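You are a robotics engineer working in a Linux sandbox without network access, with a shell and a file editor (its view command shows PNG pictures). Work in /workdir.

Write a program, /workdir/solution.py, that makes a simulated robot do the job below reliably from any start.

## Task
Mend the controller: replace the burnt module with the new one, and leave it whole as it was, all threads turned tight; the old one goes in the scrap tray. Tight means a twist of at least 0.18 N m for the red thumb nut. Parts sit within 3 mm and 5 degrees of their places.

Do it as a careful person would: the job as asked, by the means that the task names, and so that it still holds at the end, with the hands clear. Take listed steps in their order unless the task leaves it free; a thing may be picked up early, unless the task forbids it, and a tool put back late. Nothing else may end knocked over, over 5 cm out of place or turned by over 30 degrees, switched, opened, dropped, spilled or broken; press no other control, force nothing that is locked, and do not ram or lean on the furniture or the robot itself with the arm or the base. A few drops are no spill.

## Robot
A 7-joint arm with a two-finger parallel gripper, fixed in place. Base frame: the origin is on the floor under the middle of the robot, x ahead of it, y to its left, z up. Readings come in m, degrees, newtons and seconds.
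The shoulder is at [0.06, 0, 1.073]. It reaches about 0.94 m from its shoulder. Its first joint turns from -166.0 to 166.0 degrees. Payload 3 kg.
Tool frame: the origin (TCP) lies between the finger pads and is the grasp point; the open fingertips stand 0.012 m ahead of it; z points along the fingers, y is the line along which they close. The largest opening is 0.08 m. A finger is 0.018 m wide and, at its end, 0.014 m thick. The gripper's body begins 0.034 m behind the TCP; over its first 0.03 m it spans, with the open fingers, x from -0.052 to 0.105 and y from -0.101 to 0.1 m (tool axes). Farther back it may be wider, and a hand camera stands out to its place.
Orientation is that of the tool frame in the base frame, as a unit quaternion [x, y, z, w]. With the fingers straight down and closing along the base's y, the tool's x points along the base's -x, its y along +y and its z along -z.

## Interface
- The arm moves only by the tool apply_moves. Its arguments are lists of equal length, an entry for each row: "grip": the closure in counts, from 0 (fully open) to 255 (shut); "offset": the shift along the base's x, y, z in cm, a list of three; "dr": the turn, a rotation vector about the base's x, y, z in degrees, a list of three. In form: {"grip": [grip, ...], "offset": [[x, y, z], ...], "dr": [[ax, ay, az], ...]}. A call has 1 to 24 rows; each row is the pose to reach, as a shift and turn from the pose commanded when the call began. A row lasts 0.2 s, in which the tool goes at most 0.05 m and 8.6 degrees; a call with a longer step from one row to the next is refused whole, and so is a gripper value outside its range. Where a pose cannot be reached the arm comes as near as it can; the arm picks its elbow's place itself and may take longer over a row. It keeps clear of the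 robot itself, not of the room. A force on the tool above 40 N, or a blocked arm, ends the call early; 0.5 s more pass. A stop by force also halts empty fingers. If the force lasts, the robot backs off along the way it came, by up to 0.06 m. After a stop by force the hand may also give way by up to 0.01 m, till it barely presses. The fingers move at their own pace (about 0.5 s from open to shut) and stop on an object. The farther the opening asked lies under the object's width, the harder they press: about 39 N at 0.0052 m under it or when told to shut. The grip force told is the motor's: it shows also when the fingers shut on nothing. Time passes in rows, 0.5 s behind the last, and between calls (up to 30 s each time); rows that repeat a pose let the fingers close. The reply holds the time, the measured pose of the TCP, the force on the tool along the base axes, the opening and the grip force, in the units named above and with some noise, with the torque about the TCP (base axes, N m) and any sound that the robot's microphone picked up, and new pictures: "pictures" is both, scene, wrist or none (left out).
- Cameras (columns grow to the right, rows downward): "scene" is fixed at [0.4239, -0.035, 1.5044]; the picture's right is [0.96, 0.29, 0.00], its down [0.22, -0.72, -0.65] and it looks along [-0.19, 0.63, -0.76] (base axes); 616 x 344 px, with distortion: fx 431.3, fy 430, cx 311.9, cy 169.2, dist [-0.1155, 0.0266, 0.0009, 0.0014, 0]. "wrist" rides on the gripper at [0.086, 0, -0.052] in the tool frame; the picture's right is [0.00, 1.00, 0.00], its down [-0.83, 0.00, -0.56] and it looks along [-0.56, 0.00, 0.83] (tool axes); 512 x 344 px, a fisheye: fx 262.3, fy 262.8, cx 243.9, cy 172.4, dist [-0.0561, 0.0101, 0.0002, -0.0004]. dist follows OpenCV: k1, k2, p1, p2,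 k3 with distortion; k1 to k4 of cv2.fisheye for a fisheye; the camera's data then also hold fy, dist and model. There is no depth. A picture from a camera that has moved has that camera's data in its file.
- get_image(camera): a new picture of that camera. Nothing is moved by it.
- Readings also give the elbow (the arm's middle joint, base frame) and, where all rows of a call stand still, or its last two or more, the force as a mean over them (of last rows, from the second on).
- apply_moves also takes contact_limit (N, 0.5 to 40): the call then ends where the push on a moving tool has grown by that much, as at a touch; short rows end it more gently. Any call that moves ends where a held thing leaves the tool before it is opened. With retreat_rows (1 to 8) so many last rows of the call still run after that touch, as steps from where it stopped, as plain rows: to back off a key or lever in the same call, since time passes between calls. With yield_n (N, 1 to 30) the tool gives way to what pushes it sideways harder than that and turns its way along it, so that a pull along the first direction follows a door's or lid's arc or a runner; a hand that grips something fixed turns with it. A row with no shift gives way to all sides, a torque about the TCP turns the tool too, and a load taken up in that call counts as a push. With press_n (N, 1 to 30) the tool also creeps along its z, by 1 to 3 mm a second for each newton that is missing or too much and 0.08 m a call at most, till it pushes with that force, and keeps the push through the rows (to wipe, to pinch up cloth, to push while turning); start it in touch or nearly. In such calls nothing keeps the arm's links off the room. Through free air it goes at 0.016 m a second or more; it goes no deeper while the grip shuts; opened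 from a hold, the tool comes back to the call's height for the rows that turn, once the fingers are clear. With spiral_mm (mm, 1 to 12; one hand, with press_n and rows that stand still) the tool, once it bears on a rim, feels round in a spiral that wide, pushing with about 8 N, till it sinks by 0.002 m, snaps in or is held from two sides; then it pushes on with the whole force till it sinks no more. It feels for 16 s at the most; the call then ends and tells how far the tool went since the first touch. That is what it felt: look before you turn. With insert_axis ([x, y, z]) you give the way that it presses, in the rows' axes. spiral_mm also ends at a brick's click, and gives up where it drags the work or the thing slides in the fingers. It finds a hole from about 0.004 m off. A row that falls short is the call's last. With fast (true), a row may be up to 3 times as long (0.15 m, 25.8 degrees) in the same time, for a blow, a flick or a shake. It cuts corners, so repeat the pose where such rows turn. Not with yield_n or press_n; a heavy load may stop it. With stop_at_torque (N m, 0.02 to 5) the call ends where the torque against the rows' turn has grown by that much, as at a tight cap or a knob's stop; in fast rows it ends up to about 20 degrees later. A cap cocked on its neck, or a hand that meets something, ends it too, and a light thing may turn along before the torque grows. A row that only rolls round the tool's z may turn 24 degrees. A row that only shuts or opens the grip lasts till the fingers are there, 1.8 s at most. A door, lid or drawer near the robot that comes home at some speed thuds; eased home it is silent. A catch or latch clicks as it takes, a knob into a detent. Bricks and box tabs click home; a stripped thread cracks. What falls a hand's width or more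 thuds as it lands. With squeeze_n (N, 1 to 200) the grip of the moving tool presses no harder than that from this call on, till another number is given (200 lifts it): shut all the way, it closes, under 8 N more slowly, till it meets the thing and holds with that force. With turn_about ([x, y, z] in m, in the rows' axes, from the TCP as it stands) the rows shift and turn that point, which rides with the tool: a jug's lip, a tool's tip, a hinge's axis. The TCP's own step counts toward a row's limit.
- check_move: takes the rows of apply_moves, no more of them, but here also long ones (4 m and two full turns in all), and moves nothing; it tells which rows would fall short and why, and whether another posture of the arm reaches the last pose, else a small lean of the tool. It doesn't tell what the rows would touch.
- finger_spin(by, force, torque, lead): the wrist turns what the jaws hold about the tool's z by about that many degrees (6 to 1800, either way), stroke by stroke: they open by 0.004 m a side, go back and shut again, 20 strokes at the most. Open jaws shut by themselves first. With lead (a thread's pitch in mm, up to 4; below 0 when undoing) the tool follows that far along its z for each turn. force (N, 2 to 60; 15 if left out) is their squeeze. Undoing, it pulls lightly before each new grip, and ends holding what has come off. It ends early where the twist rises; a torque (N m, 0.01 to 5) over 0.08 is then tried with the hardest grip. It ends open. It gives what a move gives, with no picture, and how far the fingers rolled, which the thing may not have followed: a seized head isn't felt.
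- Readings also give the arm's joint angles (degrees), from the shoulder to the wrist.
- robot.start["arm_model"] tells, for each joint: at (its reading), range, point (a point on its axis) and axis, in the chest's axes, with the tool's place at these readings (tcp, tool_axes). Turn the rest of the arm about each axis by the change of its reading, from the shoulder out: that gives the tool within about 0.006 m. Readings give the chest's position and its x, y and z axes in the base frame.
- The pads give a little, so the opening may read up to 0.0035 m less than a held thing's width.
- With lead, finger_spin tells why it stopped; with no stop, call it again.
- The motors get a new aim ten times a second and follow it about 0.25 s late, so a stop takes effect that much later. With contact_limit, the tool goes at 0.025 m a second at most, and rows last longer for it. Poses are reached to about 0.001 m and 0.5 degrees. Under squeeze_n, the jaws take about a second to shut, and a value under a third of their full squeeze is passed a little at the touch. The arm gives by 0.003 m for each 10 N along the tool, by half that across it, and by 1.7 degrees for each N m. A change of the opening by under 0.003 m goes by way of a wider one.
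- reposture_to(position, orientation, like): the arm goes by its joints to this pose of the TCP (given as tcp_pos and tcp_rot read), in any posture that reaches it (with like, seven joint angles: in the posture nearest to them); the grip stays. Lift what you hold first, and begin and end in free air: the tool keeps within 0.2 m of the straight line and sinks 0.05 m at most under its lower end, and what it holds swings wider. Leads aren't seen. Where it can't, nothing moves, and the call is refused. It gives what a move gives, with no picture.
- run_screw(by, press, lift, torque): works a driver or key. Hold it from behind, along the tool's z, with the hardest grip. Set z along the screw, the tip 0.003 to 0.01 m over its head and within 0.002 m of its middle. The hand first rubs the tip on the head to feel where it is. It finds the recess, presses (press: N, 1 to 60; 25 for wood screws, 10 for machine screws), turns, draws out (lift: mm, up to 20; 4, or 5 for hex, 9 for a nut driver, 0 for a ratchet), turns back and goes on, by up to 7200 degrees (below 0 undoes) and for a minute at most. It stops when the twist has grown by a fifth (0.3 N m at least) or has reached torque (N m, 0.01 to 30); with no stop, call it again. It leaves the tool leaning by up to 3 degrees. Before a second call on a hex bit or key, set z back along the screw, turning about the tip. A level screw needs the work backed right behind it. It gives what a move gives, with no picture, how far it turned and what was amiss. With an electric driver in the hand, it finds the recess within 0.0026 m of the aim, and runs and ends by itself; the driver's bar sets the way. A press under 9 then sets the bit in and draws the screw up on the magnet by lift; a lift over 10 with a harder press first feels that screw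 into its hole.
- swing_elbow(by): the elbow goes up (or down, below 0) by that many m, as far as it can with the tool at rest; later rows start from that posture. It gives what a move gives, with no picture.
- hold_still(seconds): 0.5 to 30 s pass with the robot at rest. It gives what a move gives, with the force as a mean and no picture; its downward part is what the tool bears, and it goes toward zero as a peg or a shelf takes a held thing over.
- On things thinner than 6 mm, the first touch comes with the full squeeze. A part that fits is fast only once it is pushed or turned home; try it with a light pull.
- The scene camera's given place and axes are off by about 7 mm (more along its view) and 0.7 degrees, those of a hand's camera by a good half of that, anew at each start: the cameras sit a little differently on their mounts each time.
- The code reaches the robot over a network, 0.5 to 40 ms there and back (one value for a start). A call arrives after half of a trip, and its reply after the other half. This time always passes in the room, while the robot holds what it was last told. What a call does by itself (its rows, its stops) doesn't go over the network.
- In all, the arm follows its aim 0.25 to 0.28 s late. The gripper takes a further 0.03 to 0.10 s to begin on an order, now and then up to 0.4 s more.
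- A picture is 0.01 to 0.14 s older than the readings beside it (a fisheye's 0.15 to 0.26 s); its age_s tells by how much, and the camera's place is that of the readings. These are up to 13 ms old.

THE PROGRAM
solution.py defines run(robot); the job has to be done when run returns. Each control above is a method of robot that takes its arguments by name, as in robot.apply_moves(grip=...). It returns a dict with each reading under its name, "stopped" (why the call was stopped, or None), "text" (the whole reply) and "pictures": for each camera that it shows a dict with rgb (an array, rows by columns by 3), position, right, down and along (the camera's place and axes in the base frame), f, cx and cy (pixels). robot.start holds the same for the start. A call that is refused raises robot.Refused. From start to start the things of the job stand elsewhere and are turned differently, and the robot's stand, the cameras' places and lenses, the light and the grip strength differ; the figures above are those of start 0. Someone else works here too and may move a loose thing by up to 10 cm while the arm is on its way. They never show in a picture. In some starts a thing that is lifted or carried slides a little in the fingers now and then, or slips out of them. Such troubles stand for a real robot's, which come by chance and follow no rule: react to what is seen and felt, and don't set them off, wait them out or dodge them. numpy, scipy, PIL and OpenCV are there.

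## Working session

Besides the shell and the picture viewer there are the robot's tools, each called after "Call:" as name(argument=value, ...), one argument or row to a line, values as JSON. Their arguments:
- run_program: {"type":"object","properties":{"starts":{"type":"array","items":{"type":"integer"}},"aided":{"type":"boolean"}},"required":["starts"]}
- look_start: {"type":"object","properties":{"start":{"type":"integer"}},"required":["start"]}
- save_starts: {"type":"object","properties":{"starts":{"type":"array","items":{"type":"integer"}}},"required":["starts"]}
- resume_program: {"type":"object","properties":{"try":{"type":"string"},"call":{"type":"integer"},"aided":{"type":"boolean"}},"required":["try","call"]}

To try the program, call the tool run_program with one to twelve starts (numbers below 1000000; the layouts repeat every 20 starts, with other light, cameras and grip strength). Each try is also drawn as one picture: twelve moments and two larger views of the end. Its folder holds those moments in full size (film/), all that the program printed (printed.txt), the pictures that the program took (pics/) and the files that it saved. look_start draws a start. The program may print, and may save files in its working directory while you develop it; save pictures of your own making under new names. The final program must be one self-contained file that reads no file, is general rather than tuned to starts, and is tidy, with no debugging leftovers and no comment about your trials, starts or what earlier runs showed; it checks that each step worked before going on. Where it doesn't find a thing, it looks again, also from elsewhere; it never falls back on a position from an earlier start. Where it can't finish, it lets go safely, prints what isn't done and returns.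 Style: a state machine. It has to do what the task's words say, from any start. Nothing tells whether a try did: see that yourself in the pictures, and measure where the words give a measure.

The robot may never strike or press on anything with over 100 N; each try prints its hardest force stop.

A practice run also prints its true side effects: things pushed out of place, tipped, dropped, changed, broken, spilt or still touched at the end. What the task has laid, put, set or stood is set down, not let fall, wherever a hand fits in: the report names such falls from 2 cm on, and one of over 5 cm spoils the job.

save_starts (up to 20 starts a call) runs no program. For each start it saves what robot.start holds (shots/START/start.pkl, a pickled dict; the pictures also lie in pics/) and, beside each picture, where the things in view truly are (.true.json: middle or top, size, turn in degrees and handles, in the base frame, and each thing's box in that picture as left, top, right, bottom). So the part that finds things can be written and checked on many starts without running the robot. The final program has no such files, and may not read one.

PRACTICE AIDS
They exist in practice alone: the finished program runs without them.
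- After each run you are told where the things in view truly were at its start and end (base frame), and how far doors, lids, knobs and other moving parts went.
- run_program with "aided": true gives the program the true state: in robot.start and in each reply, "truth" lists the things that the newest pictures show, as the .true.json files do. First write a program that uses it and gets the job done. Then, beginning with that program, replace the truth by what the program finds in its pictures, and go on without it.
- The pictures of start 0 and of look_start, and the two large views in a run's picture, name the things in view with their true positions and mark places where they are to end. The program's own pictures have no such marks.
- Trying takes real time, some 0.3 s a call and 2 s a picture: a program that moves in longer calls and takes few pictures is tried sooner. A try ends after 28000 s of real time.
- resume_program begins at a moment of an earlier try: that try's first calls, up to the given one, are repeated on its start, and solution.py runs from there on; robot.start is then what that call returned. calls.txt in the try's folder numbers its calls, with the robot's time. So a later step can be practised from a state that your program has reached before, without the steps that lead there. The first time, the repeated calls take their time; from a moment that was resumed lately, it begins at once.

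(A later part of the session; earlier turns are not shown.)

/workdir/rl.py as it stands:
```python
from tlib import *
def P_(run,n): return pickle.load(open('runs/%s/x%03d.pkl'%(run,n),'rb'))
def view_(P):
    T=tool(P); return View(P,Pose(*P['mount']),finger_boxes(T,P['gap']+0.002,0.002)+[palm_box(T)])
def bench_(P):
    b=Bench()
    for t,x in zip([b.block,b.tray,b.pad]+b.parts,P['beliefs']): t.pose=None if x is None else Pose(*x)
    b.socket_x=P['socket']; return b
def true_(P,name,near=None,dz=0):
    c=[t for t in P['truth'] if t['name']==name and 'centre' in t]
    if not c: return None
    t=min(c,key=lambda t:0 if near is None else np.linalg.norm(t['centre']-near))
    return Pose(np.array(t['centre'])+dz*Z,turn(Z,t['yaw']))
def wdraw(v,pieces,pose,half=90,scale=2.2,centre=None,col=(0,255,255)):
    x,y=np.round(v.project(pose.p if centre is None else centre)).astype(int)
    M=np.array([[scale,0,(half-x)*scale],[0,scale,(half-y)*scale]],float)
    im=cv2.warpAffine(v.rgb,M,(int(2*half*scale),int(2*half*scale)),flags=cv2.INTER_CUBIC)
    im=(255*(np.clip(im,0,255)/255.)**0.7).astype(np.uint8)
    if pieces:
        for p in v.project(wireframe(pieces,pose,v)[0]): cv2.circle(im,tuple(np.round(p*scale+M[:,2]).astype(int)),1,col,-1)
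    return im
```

Call:
run_program(
  starts=[51012,51113,51214,51315,51416,51517,51618,51719,52000,52104,52206,52308],
)

```text
start 51012: the program ran to its end; ended at 1211 s after 402 calls; force stops 0; side effects: none; picture: runs/022_start51012/film.png
truly, at the start (base frame, m): power module middle [0.675, 0.35, 0.799], turned -45.0 degrees; new module middle [0.603, 0.466, 0.754], turned 178.0 degrees; power module middle [0.746, 0.279, 0.799], turned -45.0 degrees; clamp bar middle [0.711, 0.315, 0.81], turned -45.0 degrees; red thumb nut middle [0.641, 0.384, 0.822], turned -45.0 degrees; red thumb nut middle [0.78, 0.245, 0.822], turned -45.0 degrees; burnt module middle [0.711, 0.315, 0.799], turned -45.0 degrees; scrap tray top [0.578, 0.238, 0.744], turned -68.0 degrees
truly, at the end (base frame, m): power module middle [0.675, 0.35, 0.799], turned -45.0 degrees; new module middle [0.71, 0.315, 0.799], turned -45.0 degrees; power module middle [0.745, 0.28, 0.799], turned -45.0 degrees; clamp bar middle [0.71, 0.315, 0.81], turned -45.0 degrees; red thumb nut middle [0.64, 0.384, 0.822], turned 106.0 degrees; red thumb nut middle [0.78, 0.246, 0.822], turned -83.0 degrees; burnt module middle [0.579, 0.237, 0.758], turned -38.0 degrees; scrap tray top [0.578, 0.238, 0.744], turned -68.0 degrees; heater controller block middle [0.71, 0.315, 0.782], turned -45.0 degrees; scrap tray middle [0.578, 0.238, 0.752], turned -68.0 degrees; leaflet middle [0.789, 0.483, 0.873], turned -44.0 degrees; pink foam pad middle [0.502, 0.346, 0.746], turned -42.0 degrees; orange plug middle [0.467, 0.56, 0.746], turned -45.0 degrees; orange lead middle [0.375, 0.503, 0.743]
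Done: the new module is in, both nuts are tight and the burnt module is in the tray.

start 51113: the program ran to its end; ended at 1159 s after 365 calls; force stops 0; side effects: none; picture: runs/022_start51113/film.png
truly, at the start (base frame, m): power module middle [0.575, 0.07, 0.799], turned -90.0 degrees; new module middle [0.465, 0.265, 0.754], turned 114.0 degrees; power module middle [0.575, -0.03, 0.799], turned -90.0 degrees; clamp bar middle [0.575, 0.02, 0.81], turned -90.0 degrees; red thumb nut middle [0.575, 0.118, 0.822], turned -90.0 degrees; red thumb nut middle [0.575, -0.078, 0.822], turned -90.0 degrees; burnt module middle [0.575, 0.02, 0.799], turned -90.0 degrees; scrap tray top [0.437, -0.02, 0.744], turned -81.0 degrees; scrap tray middle [0.437, -0.02, 0.752], turned -81.0 degrees; heater controller block middle [0.575, 0.02, 0.782], turned -90.0 degrees; pink foam pad middle [0.45, 0.19, 0.746], turned -87.0 degrees
truly, at the end (base frame, m): power module middle [0.573, 0.07, 0.799], turned -89.0 degrees; new module middle [0.573, 0.02, 0.799], turned -89.0 degrees; power module middle [0.574, -0.03, 0.799], turned -89.0 degrees; clamp bar middle [0.574, 0.021, 0.81], turned -89.0 degrees; red thumb nut middle [0.572, 0.118, 0.822], turned 50.0 degrees; red thumb nut middle [0.574, -0.078, 0.822], turned 55.0 degrees; burnt module middle [0.437, -0.019, 0.758], turned -95.0 degrees; scrap tray top [0.437, -0.02, 0.744], turned -81.0 degrees; heater controller block middle [0.573, 0.02, 0.782], turned -89.0 degrees; scrap tray middle [0.437, -0.02, 0.752], turned -81.0 degrees; pink foam pad middle [0.45, 0.19, 0.746], turned -87.0 degrees; leaflet middle [0.823, 0.03, 0.873], turned -89.0 degrees; orange plug middle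 [0.576, 0.366, 0.746], turned -90.0 degrees; orange lead middle [0.471, 0.39, 0.743]
Done: the new module is in, both nuts are tight and the burnt module is in the tray.

start 51214: the program ran to its end; ended at 1193 s after 365 calls; force stops 0; side effects: none; picture: runs/022_start51214/film.png
truly, at the start (base frame, m): power module middle [0.392, 0.562, 0.799], turned -45.0 degrees; new module middle [0.267, 0.61, 0.754], turned 140.0 degrees; power module middle [0.463, 0.491, 0.799], turned -45.0 degrees; clamp bar middle [0.428, 0.527, 0.81], turned -45.0 degrees; red thumb nut middle [0.359, 0.596, 0.822], turned -45.0 degrees; red thumb nut middle [0.497, 0.457, 0.822], turned -45.0 degrees; burnt module middle [0.428, 0.527, 0.799], turned -45.0 degrees; scrap tray top [0.474, 0.324, 0.744], turned -49.0 degrees; pink foam pad middle [0.219, 0.559, 0.746], turned -42.0 degrees; orange lead middle [0.092, 0.715, 0.743]; black lead middle [0.02, 0.781, 0.743]; orange plug middle [0.184, 0.772, 0.746], turned -45.0 degrees
truly, at the end (base frame, m): power module middle [0.392, 0.562, 0.799], turned -45.0 degrees; new module middle [0.427, 0.525, 0.799], turned -45.0 degrees; power module middle [0.462, 0.49, 0.799], turned -45.0 degrees; clamp bar middle [0.427, 0.526, 0.81], turned -46.0 degrees; red thumb nut middle [0.358, 0.596, 0.822], turned 99.0 degrees; red thumb nut middle [0.496, 0.456, 0.822], turned -77.0 degrees; burnt module middle [0.475, 0.326, 0.758], turned -50.0 degrees; scrap tray top [0.474, 0.324, 0.744], turned -49.0 degrees; heater controller block middle [0.427, 0.526, 0.782], turned -46.0 degrees; scrap tray middle [0.474, 0.324, 0.752], turned -49.0 degrees; pink foam pad middle [0.219, 0.559, 0.746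], turned -42.0 degrees; leaflet middle [0.531, 0.695, 0.873], turned -40.0 degrees; orange plug middle [0.184, 0.772, 0.746], turned -45.0 degrees; orange lead middle [0.092, 0.715, 0.743]
Done: the new module is in, both nuts are tight and the burnt module is in the tray.

start 51315: the program ran to its end; ended at 1547 s after 596 calls; force stops 0; side effects: none; picture: runs/022_start51315/film.png
truly, at the start (base frame, m): power module middle [0.357, 0.598, 0.799], turned -45.0 degrees; new module middle [0.308, 0.441, 0.754], turned 134.0 degrees; power module middle [0.428, 0.527, 0.799], turned -45.0 degrees; clamp bar middle [0.392, 0.562, 0.81], turned -45.0 degrees; red thumb nut middle [0.323, 0.631, 0.822], turned -45.0 degrees; red thumb nut middle [0.462, 0.493, 0.822], turned -45.0 degrees; burnt module middle [0.392, 0.562, 0.799], turned -45.0 degrees; scrap tray top [0.382, 0.397, 0.744], turned -40.0 degrees; scrap tray middle [0.382, 0.397, 0.752], turned -40.0 degrees; pink foam pad middle [0.184, 0.594, 0.746], turned -42.0 degrees; heater controller block middle [0.392, 0.562, 0.782], turned -45.0 degrees
truly, at the end (base frame, m): power module middle [0.356, 0.597, 0.799], turned -45.0 degrees; new module middle [0.307, 0.441, 0.754], turned 136.0 degrees; power module middle [0.427, 0.526, 0.799], turned -45.0 degrees; clamp bar middle [0.367, 0.538, 0.805], turned -45.0 degrees; red thumb nut middle [0.298, 0.605, 0.792], turned 120.0 degrees; red thumb nut middle [0.437, 0.467, 0.792], turned 142.0 degrees; burnt module middle [0.326, 0.424, 0.774], turned -36.0 degrees; scrap tray top [0.382, 0.397, 0.744], turned -40.0 degrees; scrap tray middle [0.382, 0.397, 0.752], turned -40.0 degrees; heater controller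 block middle [0.392, 0.561, 0.782], turned -45.0 degrees; pink foam pad middle [0.184, 0.594, 0.746], turned -42.0 degrees
Could not put the burnt module in the scrap tray this time: the burnt module slipped out of the fingers.
Could not find a thing this time: the burnt module was not found.
Could not find a thing this time: the burnt module was not found.
Could not find a thing this time: the burnt module was not found.
Could not find a thing this time: the burnt module was not found.
Could not find a thing this time: the burnt module was not found.
Could not find a thing this time: the burnt module was not found.
Could not find a thing this time: the burnt module was not found.
Could not find a thing this time: the burnt module was not found.
Could not find a thing this time: the burnt module was not found.
Not done: the new module into its socket; the clamp bar back onto its studs; both thumb nuts tight.

start 51416: the program ran to its end; ended at 1281 s after 425 calls; force stops 0; side effects: none; picture: runs/022_start51416/film.png
truly, at the start (base frame, m): power module middle [0.499, 0.598, 0.799], turned -45.0 degrees; new module middle [0.644, 0.452, 0.754], turned -12.0 degrees; power module middle [0.569, 0.527, 0.799], turned -45.0 degrees; clamp bar middle [0.534, 0.562, 0.81], turned -45.0 degrees; red thumb nut middle [0.465, 0.631, 0.822], turned -45.0 degrees; red thumb nut middle [0.603, 0.493, 0.822], turned -45.0 degrees; burnt module middle [0.534, 0.562, 0.799], turned -45.0 degrees; scrap tray top [0.44, 0.465, 0.744], turned -132.0 degrees
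truly, at the end (base frame, m): power module middle [0.498, 0.597, 0.799], turned -46.0 degrees; new module middle [0.533, 0.562, 0.799], turned -46.0 degrees; power module middle [0.567, 0.526, 0.799], turned -46.0 degrees; clamp bar middle [0.532, 0.561, 0.81], turned -46.0 degrees; red thumb nut middle [0.464, 0.631, 0.822], turned 88.0 degrees; red thumb nut middle [0.601, 0.491, 0.822], turned -77.0 degrees; burnt module middle [0.441, 0.465, 0.758], turned -42.0 degrees; scrap tray top [0.44, 0.465, 0.744], turned -132.0 degrees; heater controller block middle [0.533, 0.561, 0.782], turned -46.0 degrees; scrap tray middle [0.44, 0.465, 0.752], turned -132.0 degrees; pink foam pad middle [0.325, 0.594, 0.746], turned -42.0 degrees; leaflet middle [0.707, 0.728, 0.873], turned -53.0 degrees; orange plug middle [0.29, 0.808, 0.746], turned -45.0 degrees; orange lead middle [0.198, 0.75, 0.743]
Done: the new module is in, both nuts are tight and the burnt module is in the tray.

start 51517: the program ran to its end; ended at 1225 s after 379 calls; force stops 0; side effects: none; picture: runs/022_start51517/film.png
truly, at the start (base frame, m): power module middle [0.322, 0.633, 0.799], turned -45.0 degrees; new module middle [0.337, 0.742, 0.754], turned -150.0 degrees; power module middle [0.392, 0.562, 0.799], turned -45.0 degrees; clamp bar middle [0.357, 0.598, 0.81], turned -45.0 degrees; red thumb nut middle [0.288, 0.667, 0.822], turned -45.0 degrees; red thumb nut middle [0.426, 0.528, 0.822], turned -45.0 degrees; burnt module middle [0.357, 0.598, 0.799], turned -45.0 degrees; scrap tray top [0.274, 0.495, 0.744], turned 172.0 degrees; pink foam pad middle [0.148, 0.629, 0.746], turned -42.0 degrees; scrap tray middle [0.274, 0.495, 0.752],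 turned 172.0 degrees
truly, at the end (base frame, m): power module middle [0.321, 0.632, 0.799], turned -45.0 degrees; new module middle [0.356, 0.597, 0.799], turned -45.0 degrees; power module middle [0.392, 0.562, 0.799], turned -45.0 degrees; clamp bar middle [0.356, 0.598, 0.81], turned -45.0 degrees; red thumb nut middle [0.287, 0.666, 0.822], turned 92.0 degrees; red thumb nut middle [0.426, 0.528, 0.822], turned 80.0 degrees; burnt module middle [0.272, 0.496, 0.758], turned -38.0 degrees; scrap tray top [0.274, 0.495, 0.744], turned 172.0 degrees; heater controller block middle [0.356, 0.597, 0.782], turned -45.0 degrees; scrap tray middle [0.274, 0.495, 0.752], turned 172.0 degrees; pink foam pad middle [0.148, 0.629, 0.746], turned -42.0 degrees; leaflet middle [0.525, 0.803, 0.873], turned -40.0 degrees; orange plug middle [0.113, 0.843, 0.746], turned -45.0 degrees; orange lead middle [0.022, 0.785, 0.743]
Done: the new module is in, both nuts are tight and the burnt module is in the tray.

start 51618: the program ran to its end; ended at 1155 s after 366 calls; force stops 0; side effects: none; picture: runs/022_start51618/film.png
truly, at the start (base frame, m): power module middle [0.463, 0.491, 0.799], turned -45.0 degrees; new module middle [0.346, 0.549, 0.754], turned -152.0 degrees; power module middle [0.534, 0.421, 0.799], turned -45.0 degrees; clamp bar middle [0.499, 0.456, 0.81], turned -45.0 degrees; red thumb nut middle [0.429, 0.525, 0.822], turned -45.0 degrees; red thumb nut middle [0.568, 0.387, 0.822], turned -45.0 degrees; burnt module middle [0.499, 0.456, 0.799], turned -45.0 degrees; scrap tray top [0.416, 0.331, 0.744], turned 133.0 degrees; pink foam pad middle [0.29, 0.488, 0.746], turned -42.0 degrees; scrap tray middle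 [0.416, 0.331, 0.752], turned 133.0 degrees; heater controller block middle [0.499, 0.456, 0.782], turned -45.0 degrees; orange lead middle [0.163, 0.644, 0.743]
truly, at the end (base frame, m): power module middle [0.462, 0.492, 0.799], turned -45.0 degrees; new module middle [0.497, 0.457, 0.799], turned -45.0 degrees; power module middle [0.532, 0.421, 0.799], turned -45.0 degrees; clamp bar middle [0.498, 0.456, 0.81], turned -45.0 degrees; red thumb nut middle [0.428, 0.526, 0.822], turned 110.0 degrees; red thumb nut middle [0.567, 0.387, 0.822], turned 91.0 degrees; burnt module middle [0.418, 0.331, 0.758], turned -47.0 degrees; scrap tray top [0.416, 0.331, 0.744], turned 133.0 degrees; heater controller block middle [0.497, 0.457, 0.782], turned -45.0 degrees; scrap tray middle [0.416, 0.331, 0.752], turned 133.0 degrees; pink foam pad middle [0.29, 0.488, 0.746], turned -42.0 degrees; leaflet middle [0.628, 0.642, 0.873], turned -49.0 degrees; orange plug middle [0.255, 0.701, 0.746], turned -45.0 degrees; orange lead middle [0.163, 0.644, 0.743]
Done: the new module is in, both nuts are tight and the burnt module is in the tray.

start 51719: the program ran to its end; ended at 1177 s after 351 calls; force stops 0; side effects: none; picture: runs/022_start51719/film.png
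truly, at the start (base frame, m): power module middle [0.322, 0.633, 0.799], turned -45.0 degrees; new module middle [0.185, 0.699, 0.754], turned 36.0 degrees; power module middle [0.392, 0.562, 0.799], turned -45.0 degrees; clamp bar middle [0.357, 0.598, 0.81], turned -45.0 degrees; red thumb nut middle [0.288, 0.667, 0.822], turned -45.0 degrees; red thumb nut middle [0.426, 0.528, 0.822], turned -45.0 degrees; burnt module middle [0.357, 0.598, 0.799], turned -45.0 degrees; scrap tray top [0.367, 0.39, 0.744], turned -40.0 degrees; scrap tray middle [0.367, 0.39, 0.752], turned -40.0 degrees
truly, at the end (base frame, m): power module middle [0.322, 0.631, 0.799], turned -45.0 degrees; new module middle [0.358, 0.596, 0.799], turned -45.0 degrees; power module middle [0.392, 0.56, 0.799], turned -45.0 degrees; clamp bar middle [0.358, 0.596, 0.81], turned -45.0 degrees; red thumb nut middle [0.289, 0.665, 0.822], turned 87.0 degrees; red thumb nut middle [0.427, 0.526, 0.822], turned 100.0 degrees; burnt module middle [0.37, 0.389, 0.758], turned -39.0 degrees; scrap tray top [0.367, 0.39, 0.744], turned -40.0 degrees; heater controller block middle [0.358, 0.596, 0.782], turned -45.0 degrees; scrap tray middle [0.367, 0.39, 0.752], turned -40.0 degrees; pink foam pad middle [0.148, 0.629, 0.746], turned -42.0 degrees; leaflet middle [0.512, 0.814, 0.873], turned -44.0 degrees; orange plug middle [0.113, 0.843, 0.746], turned -45.0 degrees; orange lead middle [0.022, 0.785, 0.743]
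Done: the new module is in, both nuts are tight and the burnt module is in the tray.

start 52000: the program ran to its end; ended at 1197 s after 368 calls; force stops 0; side effects: none; picture: runs/022_start52000/film.png
truly, at the start (base frame, m): power module middle [0.392, 0.562, 0.799], turned -45.0 degrees; new module middle [0.276, 0.613, 0.754], turned 85.0 degrees; power module middle [0.463, 0.491, 0.799], turned -45.0 degrees; clamp bar middle [0.428, 0.527, 0.81], turned -45.0 degrees; red thumb nut middle [0.359, 0.596, 0.822], turned -45.0 degrees; red thumb nut middle [0.497, 0.457, 0.822], turned -45.0 degrees; burnt module middle [0.428, 0.527, 0.799], turned -45.0 degrees; scrap tray top [0.41, 0.353, 0.744], turned -65.0 degrees; pink foam pad middle [0.219, 0.559, 0.746], turned -42.0 degrees; orange lead middle [0.092, 0.715, 0.743]; black lead middle [0.02, 0.781, 0.743]; orange plug middle [0.184, 0.772, 0.746], turned -45.0 degrees
truly, at the end (base frame, m): power module middle [0.392, 0.562, 0.799], turned -46.0 degrees; new module middle [0.428, 0.526, 0.799], turned -46.0 degrees; power module middle [0.462, 0.49, 0.799], turned -46.0 degrees; clamp bar middle [0.427, 0.526, 0.81], turned -45.0 degrees; red thumb nut middle [0.359, 0.596, 0.822], turned 84.0 degrees; red thumb nut middle [0.496, 0.456, 0.822], turned -83.0 degrees; burnt module middle [0.412, 0.352, 0.758], turned -50.0 degrees; scrap tray top [0.41, 0.353, 0.744], turned -65.0 degrees; heater controller block middle [0.427, 0.526, 0.782], turned -46.0 degrees; scrap tray middle [0.41, 0.353, 0.752], turned -65.0 degrees; pink foam pad middle [0.219, 0.559, 0.746], turned -42.0 degrees; leaflet middle [0.502, 0.71, 0.873], turned -43.0 degrees; orange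 plug middle [0.184, 0.772, 0.746], turned -45.0 degrees; orange lead middle [0.092, 0.715, 0.743]
Done: the new module is in, both nuts are tight and the burnt module is in the tray.

start 52104: the program ran to its end; ended at 1276 s after 423 calls; force stops 0; side effects: none; picture: runs/022_start52104/film.png
truly, at the start (base frame, m): power module middle [0.43, 0.625, 0.799], turned 0.0 degrees; new module middle [0.341, 0.514, 0.766], turned -176.0 degrees; power module middle [0.53, 0.625, 0.799], turned 0.0 degrees; clamp bar middle [0.48, 0.625, 0.81], turned 0.0 degrees; red thumb nut middle [0.382, 0.625, 0.822], turned 0.0 degrees; red thumb nut middle [0.578, 0.625, 0.822], turned 0.0 degrees; burnt module middle [0.48, 0.625, 0.799], turned 0.0 degrees; scrap tray top [0.543, 0.484, 0.744], turned -115.0 degrees; black lead middle [0.012, 0.517, 0.743]; orange lead middle [0.11, 0.521, 0.743]; black plug middle [0.036, 0.622, 0.746], turned 0.0 degrees; black plug middle [-0.012, 0.622, 0.746], turned 0.0 degrees; orange plug middle [0.086, 0.626, 0.746], turned 0.0 degrees; yellow plug middle [-0.061, 0.626, 0.746], turned 0.0 degrees; orange plug middle [0.134, 0.626, 0.746], turned 0.0 degrees; pink foam pad middle [0.31, 0.528, 0.746], turned 5.0 degrees
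truly, at the end (base frame, m): power module middle [0.43, 0.62, 0.799], turned -3.0 degrees; new module middle [0.479, 0.617, 0.799], turned -3.0 degrees; power module middle [0.529, 0.615, 0.799], turned -3.0 degrees; clamp bar middle [0.48, 0.617, 0.81], turned -3.0 degrees; red thumb nut middle [0.382, 0.623, 0.822], turned -40.0 degrees; red thumb nut middle [0.577, 0.612, 0.822], turned -80.0 degrees; burnt module middle [0.543, 0.483, 0.758], turned 5.0 degrees; scrap tray top [0.543, 0.484, 0.744], turned -115.0 degrees; heater controller block middle [0.479, 0.617, 0.782], turned -3.0 degrees; scrap tray middle [0.543, 0.484, 0.752], turned -115.0 degrees; pink foam pad middle [0.31, 0.528, 0.746], turned 5.0 degrees; leaflet middle [0.458, 0.858, 0.873], turned -7.0 degrees; orange plug middle [0.134, 0.626, 0.746], turned 0.0 degrees; orange lead middle [0.11, 0.521, 0.743]
Done: the new module is in, both nuts are tight and the burnt module is in the tray.

start 52206: the program ran to its end; ended at 1161 s after 353 calls; force stops 0; side effects: none; picture: runs/022_start52206/film.png
truly, at the start (base frame, m): power module middle [0.428, 0.527, 0.799], turned -45.0 degrees; new module middle [0.23, 0.594, 0.754], turned -75.0 degrees; power module middle [0.499, 0.456, 0.799], turned -45.0 degrees; clamp bar middle [0.463, 0.491, 0.81], turned -45.0 degrees; red thumb nut middle [0.394, 0.561, 0.822], turned -45.0 degrees; red thumb nut middle [0.532, 0.422, 0.822], turned -45.0 degrees; burnt module middle [0.463, 0.491, 0.799], turned -45.0 degrees; scrap tray top [0.374, 0.388, 0.744], turned -106.0 degrees; scrap tray middle [0.374, 0.388, 0.752], turned -106.0 degrees; heater controller block middle [0.463, 0.491, 0.782], turned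 -45.0 degrees; pink foam pad middle [0.221, 0.526, 0.746], turned -33.0 degrees
truly, at the end (base frame, m): power module middle [0.429, 0.524, 0.799], turned -45.0 degrees; new module middle [0.464, 0.489, 0.799], turned -45.0 degrees; power module middle [0.499, 0.454, 0.799], turned -45.0 degrees; clamp bar middle [0.465, 0.489, 0.81], turned -45.0 degrees; red thumb nut middle [0.395, 0.558, 0.822], turned 102.0 degrees; red thumb nut middle [0.533, 0.419, 0.822], turned 82.0 degrees; burnt module middle [0.377, 0.385, 0.758], turned -46.0 degrees; scrap tray top [0.374, 0.388, 0.744], turned -106.0 degrees; heater controller block middle [0.464, 0.489, 0.782], turned -45.0 degrees; scrap tray middle [0.374, 0.388, 0.752], turned -106.0 degrees; pink foam pad middle [0.221, 0.526, 0.746], turned -33.0 degrees; leaflet middle [0.607, 0.707, 0.873], turned -50.0 degrees; orange plug middle [0.219, 0.737, 0.746], turned -45.0 degrees; orange lead middle [0.128, 0.679, 0.743]
Done: the new module is in, both nuts are tight and the burnt module is in the tray.

start 52308: the program ran to its end; ended at 1228 s after 388 calls; force stops 0; side effects: none; picture: runs/022_start52308/film.png
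truly, at the start (base frame, m): power module middle [0.23, 0.725, 0.799], turned 0.0 degrees; new module middle [0.182, 0.529, 0.754], turned -155.0 degrees; power module middle [0.33, 0.725, 0.799], turned 0.0 degrees; clamp bar middle [0.28, 0.725, 0.81], turned 0.0 degrees; red thumb nut middle [0.182, 0.725, 0.822], turned 0.0 degrees; red thumb nut middle [0.378, 0.725, 0.822], turned 0.0 degrees; burnt module middle [0.28, 0.725, 0.799], turned 0.0 degrees; scrap tray top [0.333, 0.593, 0.744], turned -82.0 degrees; pink foam pad middle [0.11, 0.6, 0.746], turned 3.0 degrees; orange lead middle [-0.09, 0.621, 0.743]; black lead middle [-0.188, 0.617, 0.743]; orange plug middle [-0.066, 0.726, 0.746], turned 0.0 degrees; orange plug middle [-0.114, 0.726, 0.746], turned 0.0 degrees; black plug middle [-0.164, 0.722, 0.746], turned 0.0 degrees
truly, at the end (base frame, m): power module middle [0.23, 0.724, 0.799], turned -1.0 degrees; new module middle [0.28, 0.722, 0.799], turned -1.0 degrees; power module middle [0.329, 0.722, 0.799], turned -1.0 degrees; clamp bar middle [0.28, 0.722, 0.81], turned -1.0 degrees; red thumb nut middle [0.181, 0.724, 0.822], turned 115.0 degrees; red thumb nut middle [0.377, 0.721, 0.822], turned -40.0 degrees; burnt module middle [0.331, 0.592, 0.758], turned -6.0 degrees; scrap tray top [0.333, 0.593, 0.744], turned -82.0 degrees; heater controller block middle [0.279, 0.723, 0.782], turned -1.0 degrees; scrap tray middle [0.333, 0.593, 0.752], turned -82.0 degrees; pink foam pad middle [0.11, 0.6, 0.746], turned 3.0 degrees; leaflet middle [0.294, 0.951, 0.873], turned -6.0 degrees; orange plug middle [-0.066, 0.726, 0.746], turned 0.0 degrees; orange lead middle [-0.09, 0.621, 0.743]
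Done: the new module is in, both nuts are tight and the burnt module is in the tray.
```

View /workdir/runs/022_start51315/film.png

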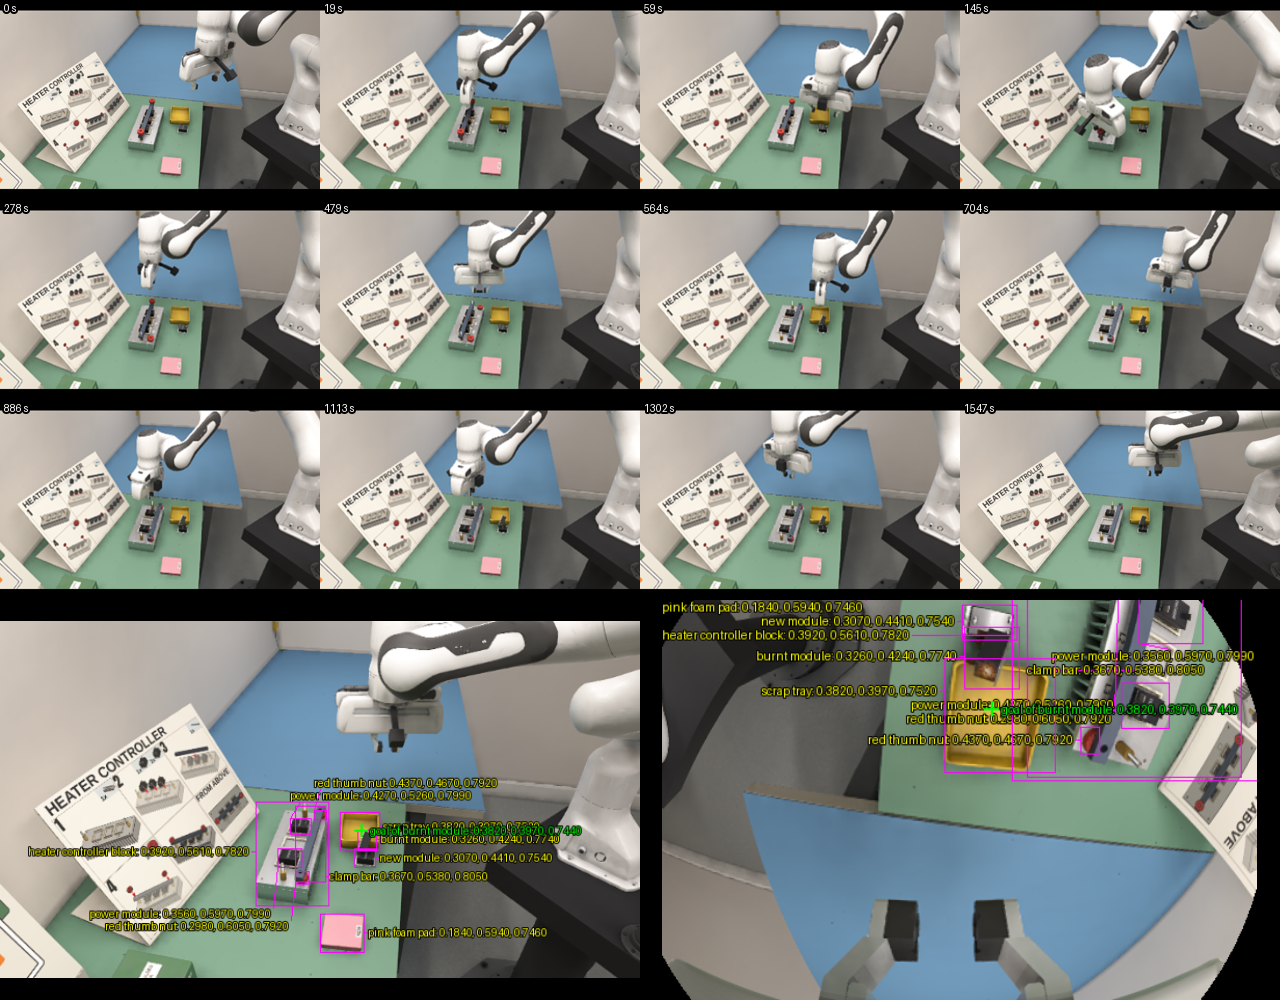

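```bash
cd /workdir && ls runs/022_start51315 && ls runs/022_start51315/pics | wc -l && grep -n -i "left\|thud\|sound" runs/022_start51315/calls.txt | head; sed -n 170,215p runs/022_start51315/calls.txt | cut -c1-200; cat z7.py; cat dbg_tail.py; cat drop_tail.py
```

```text
calls.txt
film
film.png
pics
printed.txt
solution.py
552
170 603.5 s get_image
171 606.4 s apply_moves
172 606.4 s get_image
173 608.6 s apply_moves
174 608.6 s get_image
175 628.5 s apply_moves
176 628.5 s get_image
177 631.7 s apply_moves
178 631.7 s get_image
179 634.9 s apply_moves
180 634.9 s get_image
181 640.7 s apply_moves
182 640.8 s get_image
183 643.9 s apply_moves
184 643.9 s get_image
185 648.5 s apply_moves
186 648.5 s get_image
187 654.5 s apply_moves
188 657.2 s apply_moves
189 657.2 s get_image
190 659.6 s apply_moves
191 659.6 s get_image
192 661.9 s apply_moves
193 662.0 s get_image
194 668.6 s apply_moves
195 668.6 s get_image
196 671.8 s apply_moves
197 671.8 s get_image
198 674.9 s apply_moves
199 675.0 s get_image
200 679.7 s apply_moves
201 679.7 s get_image
202 682.0 s apply_moves
203 682.1 s get_image
204 684.4 s apply_moves
205 684.4 s get_image
206 694.8 s apply_moves
207 694.8 s get_image
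208 698.0 s apply_moves
209 698.0 s get_image
210 701.1 s apply_moves
211 701.1 s get_image
212 704.5 s apply_moves
213 704.5 s get_image
214 707.6 s apply_moves
215 707.7 s get_image
from rl import *
import sys
run=sys.argv[1]; ims=[]
for n in map(int,sys.argv[2:]):
    P=P_(run,n); v=view_(P); b=bench_(P); t=true_(P,'new module') or b.new.pose
    ims.append(wdraw(v,None,t,half=95,scale=1.8))
save('v/a.png',tile(ims,4))


# ===== development harness (not part of the final program) =====
import pickle, time as _time, traceback
np.set_printoptions(precision=1, suppress=True, linewidth=250)
_T = {"truth": [], "n": 0, "job": None}
def log(*a):
    with open("log.txt", "a") as f: print(*a, file=f)
_SKIP = ('chest', 'elbow', 'tcp_', 'time', 'ft_f', 'torque:', 'finger_gap', 'grasp', 'joint angles', 'stops so', 'joints allow', 'mean force')
class Spy:
    def __init__(s, r): s.r = r; s.start = r.start; s.Refused = r.Refused
    def __getattr__(s, name):
        def call(**kw):
            rep = getattr(s.r, name)(**kw); job = _T["job"]
            if rep.get("truth"): _T["truth"] = rep["truth"]
            if name == "get_image":
                cam = kw["camera"]; P = dict(rep["pictures"][cam]); rd = job.arm.reading
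                P.update(tcp_pos=rd["tcp_pos"], tcp_rot=rd["tcp_rot"], truth=rep.get("truth"), gap=rd["finger_gap"], mount=(job.mount.p, job.mount.R),
                         beliefs=[None if t.pose is None else (t.pose.p, t.pose.R) for t in [job.bench.block, job.bench.tray, job.bench.pad] + job.bench.parts], socket=job.bench.socket_x)
                pickle.dump(P, open("x%03d.pkl" % _T["n"], "wb")); log("      pic", _T["n"]); _T["n"] += 1
            else:
                T = Pose(rep["tcp_pos"], Rotation.from_quat(rep["tcp_rot"]).as_matrix()); fr = job.bench.block.pose or Pose()
                extra = " | ".join(x for x in rep["text"].split("\n") if not x.startswith(_SKIP))
                opts = {k: v for k, v in kw.items() if k not in ("grip", "offset", "dr")}
                log("      %s t=%.0f" % (name[:5], rep["time"]), fr.local(T.p) * 1e3, "yaw %.1f lean %.1f" % (wrap(heading(T) - fr.yaw - 90), angle_between(T.R[:, 2], -Z)), "F", rep["ft_force"], "gap %.1f/%.0f" % (rep["finger_gap"] * 1e3, rep["grasp_force"]), "q7 %.0f" % rep["joint angles"][6], opts or "", extra[:170])
            return rep
        return call
_NAMES = {"thumb nut": ("red thumb nut", 0.0029), "clamp bar": ("clamp bar", 0), "burnt module": ("burnt module", -0.0021), "new module": ("new module", -0.0021), "scrap tray": ("scrap tray", 0), "foam pad": ("pink foam pad", 0), "controller": ("heater controller block", 0.003)}
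def _versus(thing, pose):
    name, dz = _NAMES[thing.name]
    tr = [t for t in _T["truth"] if t["name"] == name and "centre" in t]
    fr = _T["job"].bench.frame
    out = "%s at %s yaw %.1f tilt %.1f" % (thing.name, fr.local(pose.p) * 1e3, wrap(pose.yaw - fr.yaw), angle_between(pose.R[:, 2], Z))
    if tr:
        t = min(tr, key=lambda t: np.linalg.norm(t["centre"] - pose.p))
        out += " ERR %s dyaw %.1f true tilt %s" % ((pose.p - t["centre"] - dz * pose.R[:, 2]) @ fr.R * 1e3, wrap(pose.yaw - t["yaw"]), t.get("tilt"))
    return out
def _wrap(owner, name, after):
    old = getattr(owner, name) if not isinstance(owner, dict) else owner[name]
    def new(*a, **k):
        t = _time.time(); r = old(*a, **k); after(r, a, _time.time() - t); return r
    if isinstance(owner, dict): owner[name] = new
    else: setattr(owner, name, new)
_wrap(Bench, "recognise", lambda r, a, t: log("    recognise %.2f" % r[1], _versus(a[1], r[0]), "(%d views, %.1fs)" % (len(a[3]), t)))
_wrap(globals(), "calibrate", lambda r, a, t: log("  calibrate %.2f" % r[2], r[0].p * 1e3, "%.2f" % r[0].yaw, r[1].p * 1e3))
_wrap(globals(), "tab_evidence", lambda r, a, t: log("    tabs %.2f" % r))
_wrap(globals(), "find_in_hand", lambda r, a, t: log("    in hand %.2f" % r[1], "shift", (r[0].p - a[1].p) @ a[4] * 1e3, "pitch %.1f" % np.degrees(Rotation.from_matrix(r[0].R @ a[1].R.T).as_rotvec() @ a[4][:, 1]), _versus(_T["job"].load, r[0])))
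_wrap(Worker, "check_hold", lambda r, a, t: log("    hold", a[0].hold.p * 1e3, _versus(a[0].load, a[0].load.pose)))
_wrap(Worker, "inspect", lambda r, a, t: log("  inspect", r[0] >= a[1].least_share, _versus(a[1], r[1])))
_wrap(Repair, "wrench", lambda r, a, t: log("  wrench %.2f" % r))
_wrap(Worker, "release", lambda r, a, t: log("  release", _versus(r, r.pose)))
_wrap(Planner, "grasp", lambda r, a, t: log("  grasp", a[1].name, type(a[2]).__name__, r and (a[0].bench.frame.local(r[0].p) * 1e3, "yaw %.0f lean %.0f open %.3f room %.1f" % (wrap(heading(r[0]) - a[0].bench.frame.yaw - 90), angle_between(r[0].R[:, 2], -Z), r[1].opening, 1e3 * a[0].room(r[0], r[1].opening, a[1])), "skew", r[1].skew), "%.1fs" % t))
_wrap(Repair, "next_state", lambda r, a, t: log("STATE t=%.0f" % a[0].arm.reading["time"], r[0].name, r[1] and r[1].name))
_fit = fit
def fit(pieces, pose, views, screens, freedom, *a, **k):
    r = _fit(pieces, pose, views, screens, freedom, *a, **k)
    if freedom[0] <= 0.001: log("    refit %.2f" % r[1], pieces[0][0].half * 2e3, (r[0].p - pose.p) @ _T["job"].bench.frame.R * 1e3, "%.2f" % wrap(r[0].yaw - pose.yaw))
    return r
_print = print
def print(*a, **k):
    _print(*a, **k)
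    if "file" not in k: log("PRINT", *a)
def run(robot):
    job = _T["job"] = Repair(Spy(robot))
    try: job.run()
    except Exception:
        log(traceback.format_exc()); raise


# ===== injected drops (not part of the final program) =====
import os, re
_START = int(re.search(r"start(\d+)", os.getcwd()).group(1))
_RNG = np.random.default_rng(_START)
_MODE = _START // 1000 % 10
_WANT = {5: {"thumb nut": 2}, 6: {"clamp bar": 3}, 7: {"new module": 3}, 8: {"thumb nut": 1, "clamp bar": 1, "new module": 1}}.get(_MODE, {})
_CHANCE = {"thumb nut": 0.13, "clamp bar": 0.2, "burnt module": 0.4, "new module": 0.38}
class Dropper:
    def __init__(s, r): s.r = r; s.start = r.start; s.Refused = r.Refused
    def __getattr__(s, name): return getattr(s.r, name)
    def apply_moves(s, **kw):
        job = _T["job"]; part = job.load
        off = np.array(kw["offset"])
        if part is not None and _WANT.get(part.name, 0) > 0 and np.abs(off).max() > 1.0 and "press_n" not in kw and _RNG.random() < _CHANCE[part.name] * (0.4 if "contact_limit" in kw else 2):
            _WANT[part.name] -= 1
            k = int(_RNG.integers(1, len(off) + 1))
            rep = s.r.apply_moves(**{**kw, "grip": kw["grip"][:k], "offset": kw["offset"][:k], "dr": kw["dr"][:k]})
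            g = round(255 * (1 - (rep["finger_gap"] + 0.006) / 0.08))
            s.r.apply_moves(grip=[g] * 2, offset=[[0, 0, 0]] * 2, dr=[[0, 0, 0]] * 2)
            rep = s.r.apply_moves(grip=[g], offset=[[0, 0, 2.0]], dr=[[0, 0, 0]])
            rep = dict(s.r.apply_moves(grip=[255] * 2, offset=[[0, 0, 0]] * 2, dr=[[0, 0, 0]] * 2))
            log("DROP", part.name, job.bench.frame.local(rep["tcp_pos"]) * 1e3)
            rep["stopped"] = "the held thing left the tool"
            return rep
        return s.r.apply_moves(**kw)
def run(robot):
    job = _T["job"] = Repair(Spy(Dropper(robot)))
    try: job.run()
    except Exception:
        log(traceback.format_exc()); raise
```

```bash
cd /workdir && sed -n 135,170p runs/022_start51315/calls.txt | tr '\n' ';'; ls runs/022_start51315/pics | sed -n 1,12p; cat runs/022_start51315/pics/$(ls runs/022_start51315/pics | grep json | sed -n 30p); cat rl.py; cat mont.py
```

```text
135 539.5 s get_image;136 542.3 s apply_moves;137 542.3 s get_image;138 546.1 s apply_moves;139 547.3 s apply_moves;140 549.2 s apply_moves;141 549.3 s get_image;142 551.6 s apply_moves;143 551.6 s get_image;144 554.0 s apply_moves;145 554.0 s get_image;146 560.6 s apply_moves;147 560.6 s get_image;148 563.8 s apply_moves;149 563.8 s get_image;150 567.0 s apply_moves;151 567.0 s get_image;152 571.8 s apply_moves;153 571.8 s get_image;154 574.1 s apply_moves;155 574.1 s get_image;156 576.5 s apply_moves;157 576.5 s get_image;158 585.1 s apply_moves;159 585.1 s get_image;160 588.3 s apply_moves;161 588.3 s get_image;162 591.4 s apply_moves;163 591.5 s get_image;164 597.6 s apply_moves;165 598.4 s apply_moves;166 598.4 s get_image;167 600.5 s apply_moves;168 600.5 s get_image;169 603.5 s apply_moves;170 603.5 s get_image;000_scene.json
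000_scene.png
000_wrist.json
000_wrist.png
001_scene.json
001_scene.png
003_wrist.json
003_wrist.png
006_wrist.json
006_wrist.png
008_wrist.json
008_wrist.png
{"position": [0.3993, 0.4319, 0.928], "right": [-0.708, 0.7062, -0.0001], "down": [0.5833, 0.5849, 0.5637], "along": [0.3981, 0.3991, -0.826], "f": 262.3, "cx": 243.9, "cy": 172.4, "fy": 262.8, "dist": [-0.0561, 0.0101, 0.0002, -0.0004], "model": "fisheye", "age_s": 0.172}from tlib import *
def P_(run,n): return pickle.load(open('runs/%s/x%03d.pkl'%(run,n),'rb'))
def view_(P):
    T=tool(P); return View(P,Pose(*P['mount']),finger_boxes(T,P['gap']+0.002,0.002)+[palm_box(T)])
def bench_(P):
    b=Bench()
    for t,x in zip([b.block,b.tray,b.pad]+b.parts,P['beliefs']): t.pose=None if x is None else Pose(*x)
    b.socket_x=P['socket']; return b
def true_(P,name,near=None,dz=0):
    c=[t for t in P['truth'] if t['name']==name and 'centre' in t]
    if not c: return None
    t=min(c,key=lambda t:0 if near is None else np.linalg.norm(t['centre']-near))
    return Pose(np.array(t['centre'])+dz*Z,turn(Z,t['yaw']))
def wdraw(v,pieces,pose,half=90,scale=2.2,centre=None,col=(0,255,255)):
    x,y=np.round(v.project(pose.p if centre is None else centre)).astype(int)
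    M=np.array([[scale,0,(half-x)*scale],[0,scale,(half-y)*scale]],float)
    im=cv2.warpAffine(v.rgb,M,(int(2*half*scale),int(2*half*scale)),flags=cv2.INTER_CUBIC)
    im=(255*(np.clip(im,0,255)/255.)**0.7).astype(np.uint8)
    if pieces:
        for p in v.project(wireframe(pieces,pose,v)[0]): cv2.circle(im,tuple(np.round(p*scale+M[:,2]).astype(int)),1,col,-1)
    return im
import cv2,sys,numpy as np
def mont(files,cols,out,scale=1):
    ims=[cv2.imread(f) for f in files]
    ims=[cv2.resize(i,None,fx=scale,fy=scale,interpolation=cv2.INTER_CUBIC) for i in ims]
    h=max(i.shape[0] for i in ims);w=max(i.shape[1] for i in ims)
    rows=(len(ims)+cols-1)//cols
    M=np.zeros((rows*h,cols*w,3),np.uint8)
    for k,i in enumerate(ims):
        M[k//cols*h:k//cols*h+i.shape[0],k%cols*w:k%cols*w+i.shape[1]]=i
    cv2.imwrite(out,M)
if __name__=='__main__':
    mont(sys.argv[4:],int(sys.argv[2]),sys.argv[1],float(sys.argv[3]))
```

```bash
cd /workdir && ls runs/022_start51315/pics | grep png | sed -n 38,70p | tr '\n' ' '; sed -n 112,135p runs/022_start51315/calls.txt | tr '\n' ';'; cd runs/022_start51315/pics; python ../../../mont.py /workdir/v/a.png 3 1 $(ls *wrist.png | awk -F_ '$1>=119 && $1<=145' | head -12)
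```

```text
112_wrist.png 115_wrist.png 119_wrist.png 121_wrist.png 123_wrist.png 125_wrist.png 128_wrist.png 135_wrist.png 137_wrist.png 139_wrist.png 141_wrist.png 143_wrist.png 145_wrist.png 147_wrist.png 151_wrist.png 155_wrist.png 157_wrist.png 161_wrist.png 163_wrist.png 165_wrist.png 167_wrist.png 170_wrist.png 172_wrist.png 174_wrist.png 176_wrist.png 178_wrist.png 180_wrist.png 182_wrist.png 184_wrist.png 188_wrist.png 190_wrist.png 192_wrist.png 194_wrist.png 112 509.9 s apply_moves;113 511.2 s apply_moves;114 512.3 s apply_moves;115 513.9 s apply_moves;116 513.9 s get_image;117 517.0 s apply_moves;118 517.0 s get_image;119 519.2 s apply_moves;120 519.2 s get_image;121 522.3 s apply_moves;122 522.3 s get_image;123 525.0 s apply_moves;124 525.0 s get_image;125 528.2 s apply_moves;126 528.2 s get_image;127 531.3 s apply_moves;128 531.3 s get_image;129 533.6 s apply_moves;130 534.5 s apply_moves;131 534.5 s get_image;132 536.7 s apply_moves;133 538.4 s apply_moves;134 539.5 s apply_moves;135 539.5 s get_image;
```

View /workdir/v/a.png

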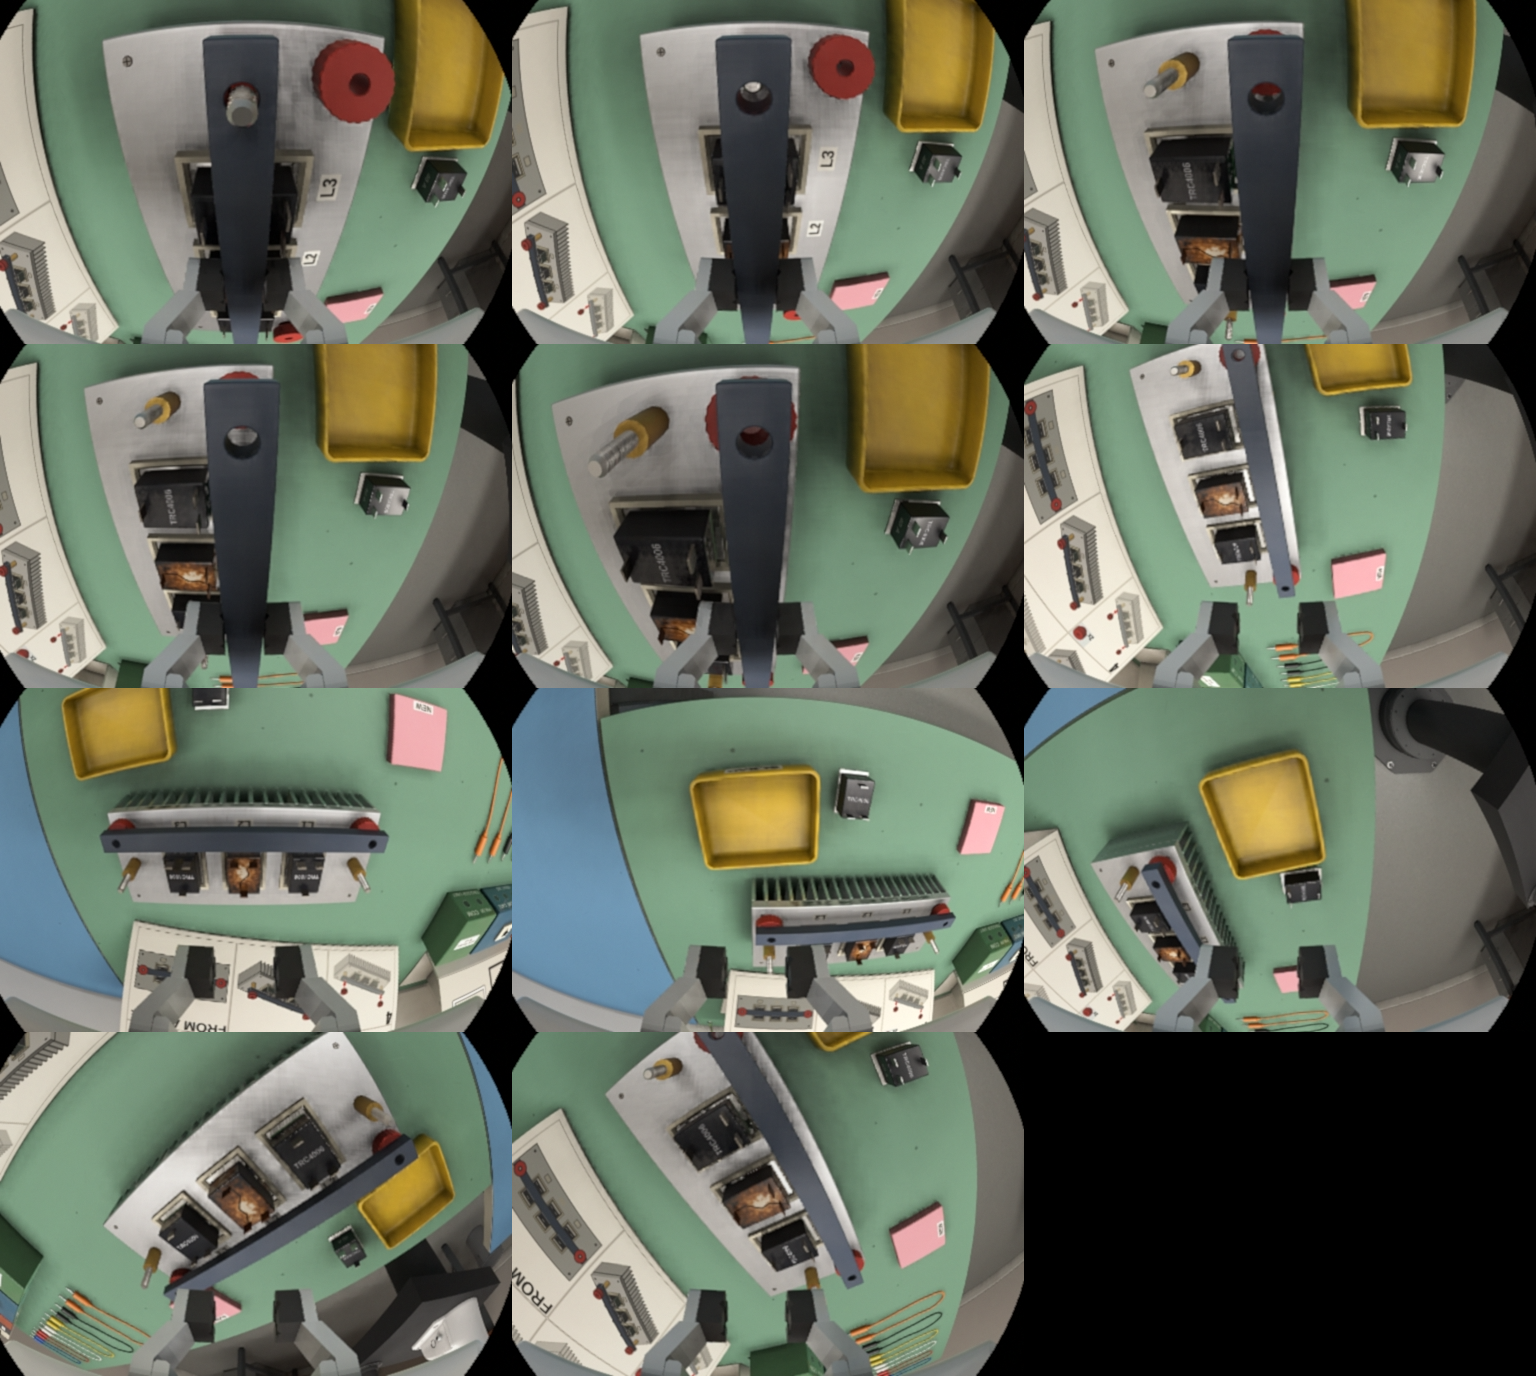

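```bash
cd /workdir && cd runs/022_start51315/pics; ls *wrist.png | awk -F_ '$1>=147 && $1<=176' | head -12 | tr '\n' ' '; python ../../../mont.py /workdir/v/a.png 3 1 $(ls *wrist.png | awk -F_ '$1>=147 && $1<=176' | head -12)
```

```text
147_wrist.png 151_wrist.png 155_wrist.png 157_wrist.png 161_wrist.png 163_wrist.png 165_wrist.png 167_wrist.png 170_wrist.png 172_wrist.png 174_wrist.png 176_wrist.png 
```

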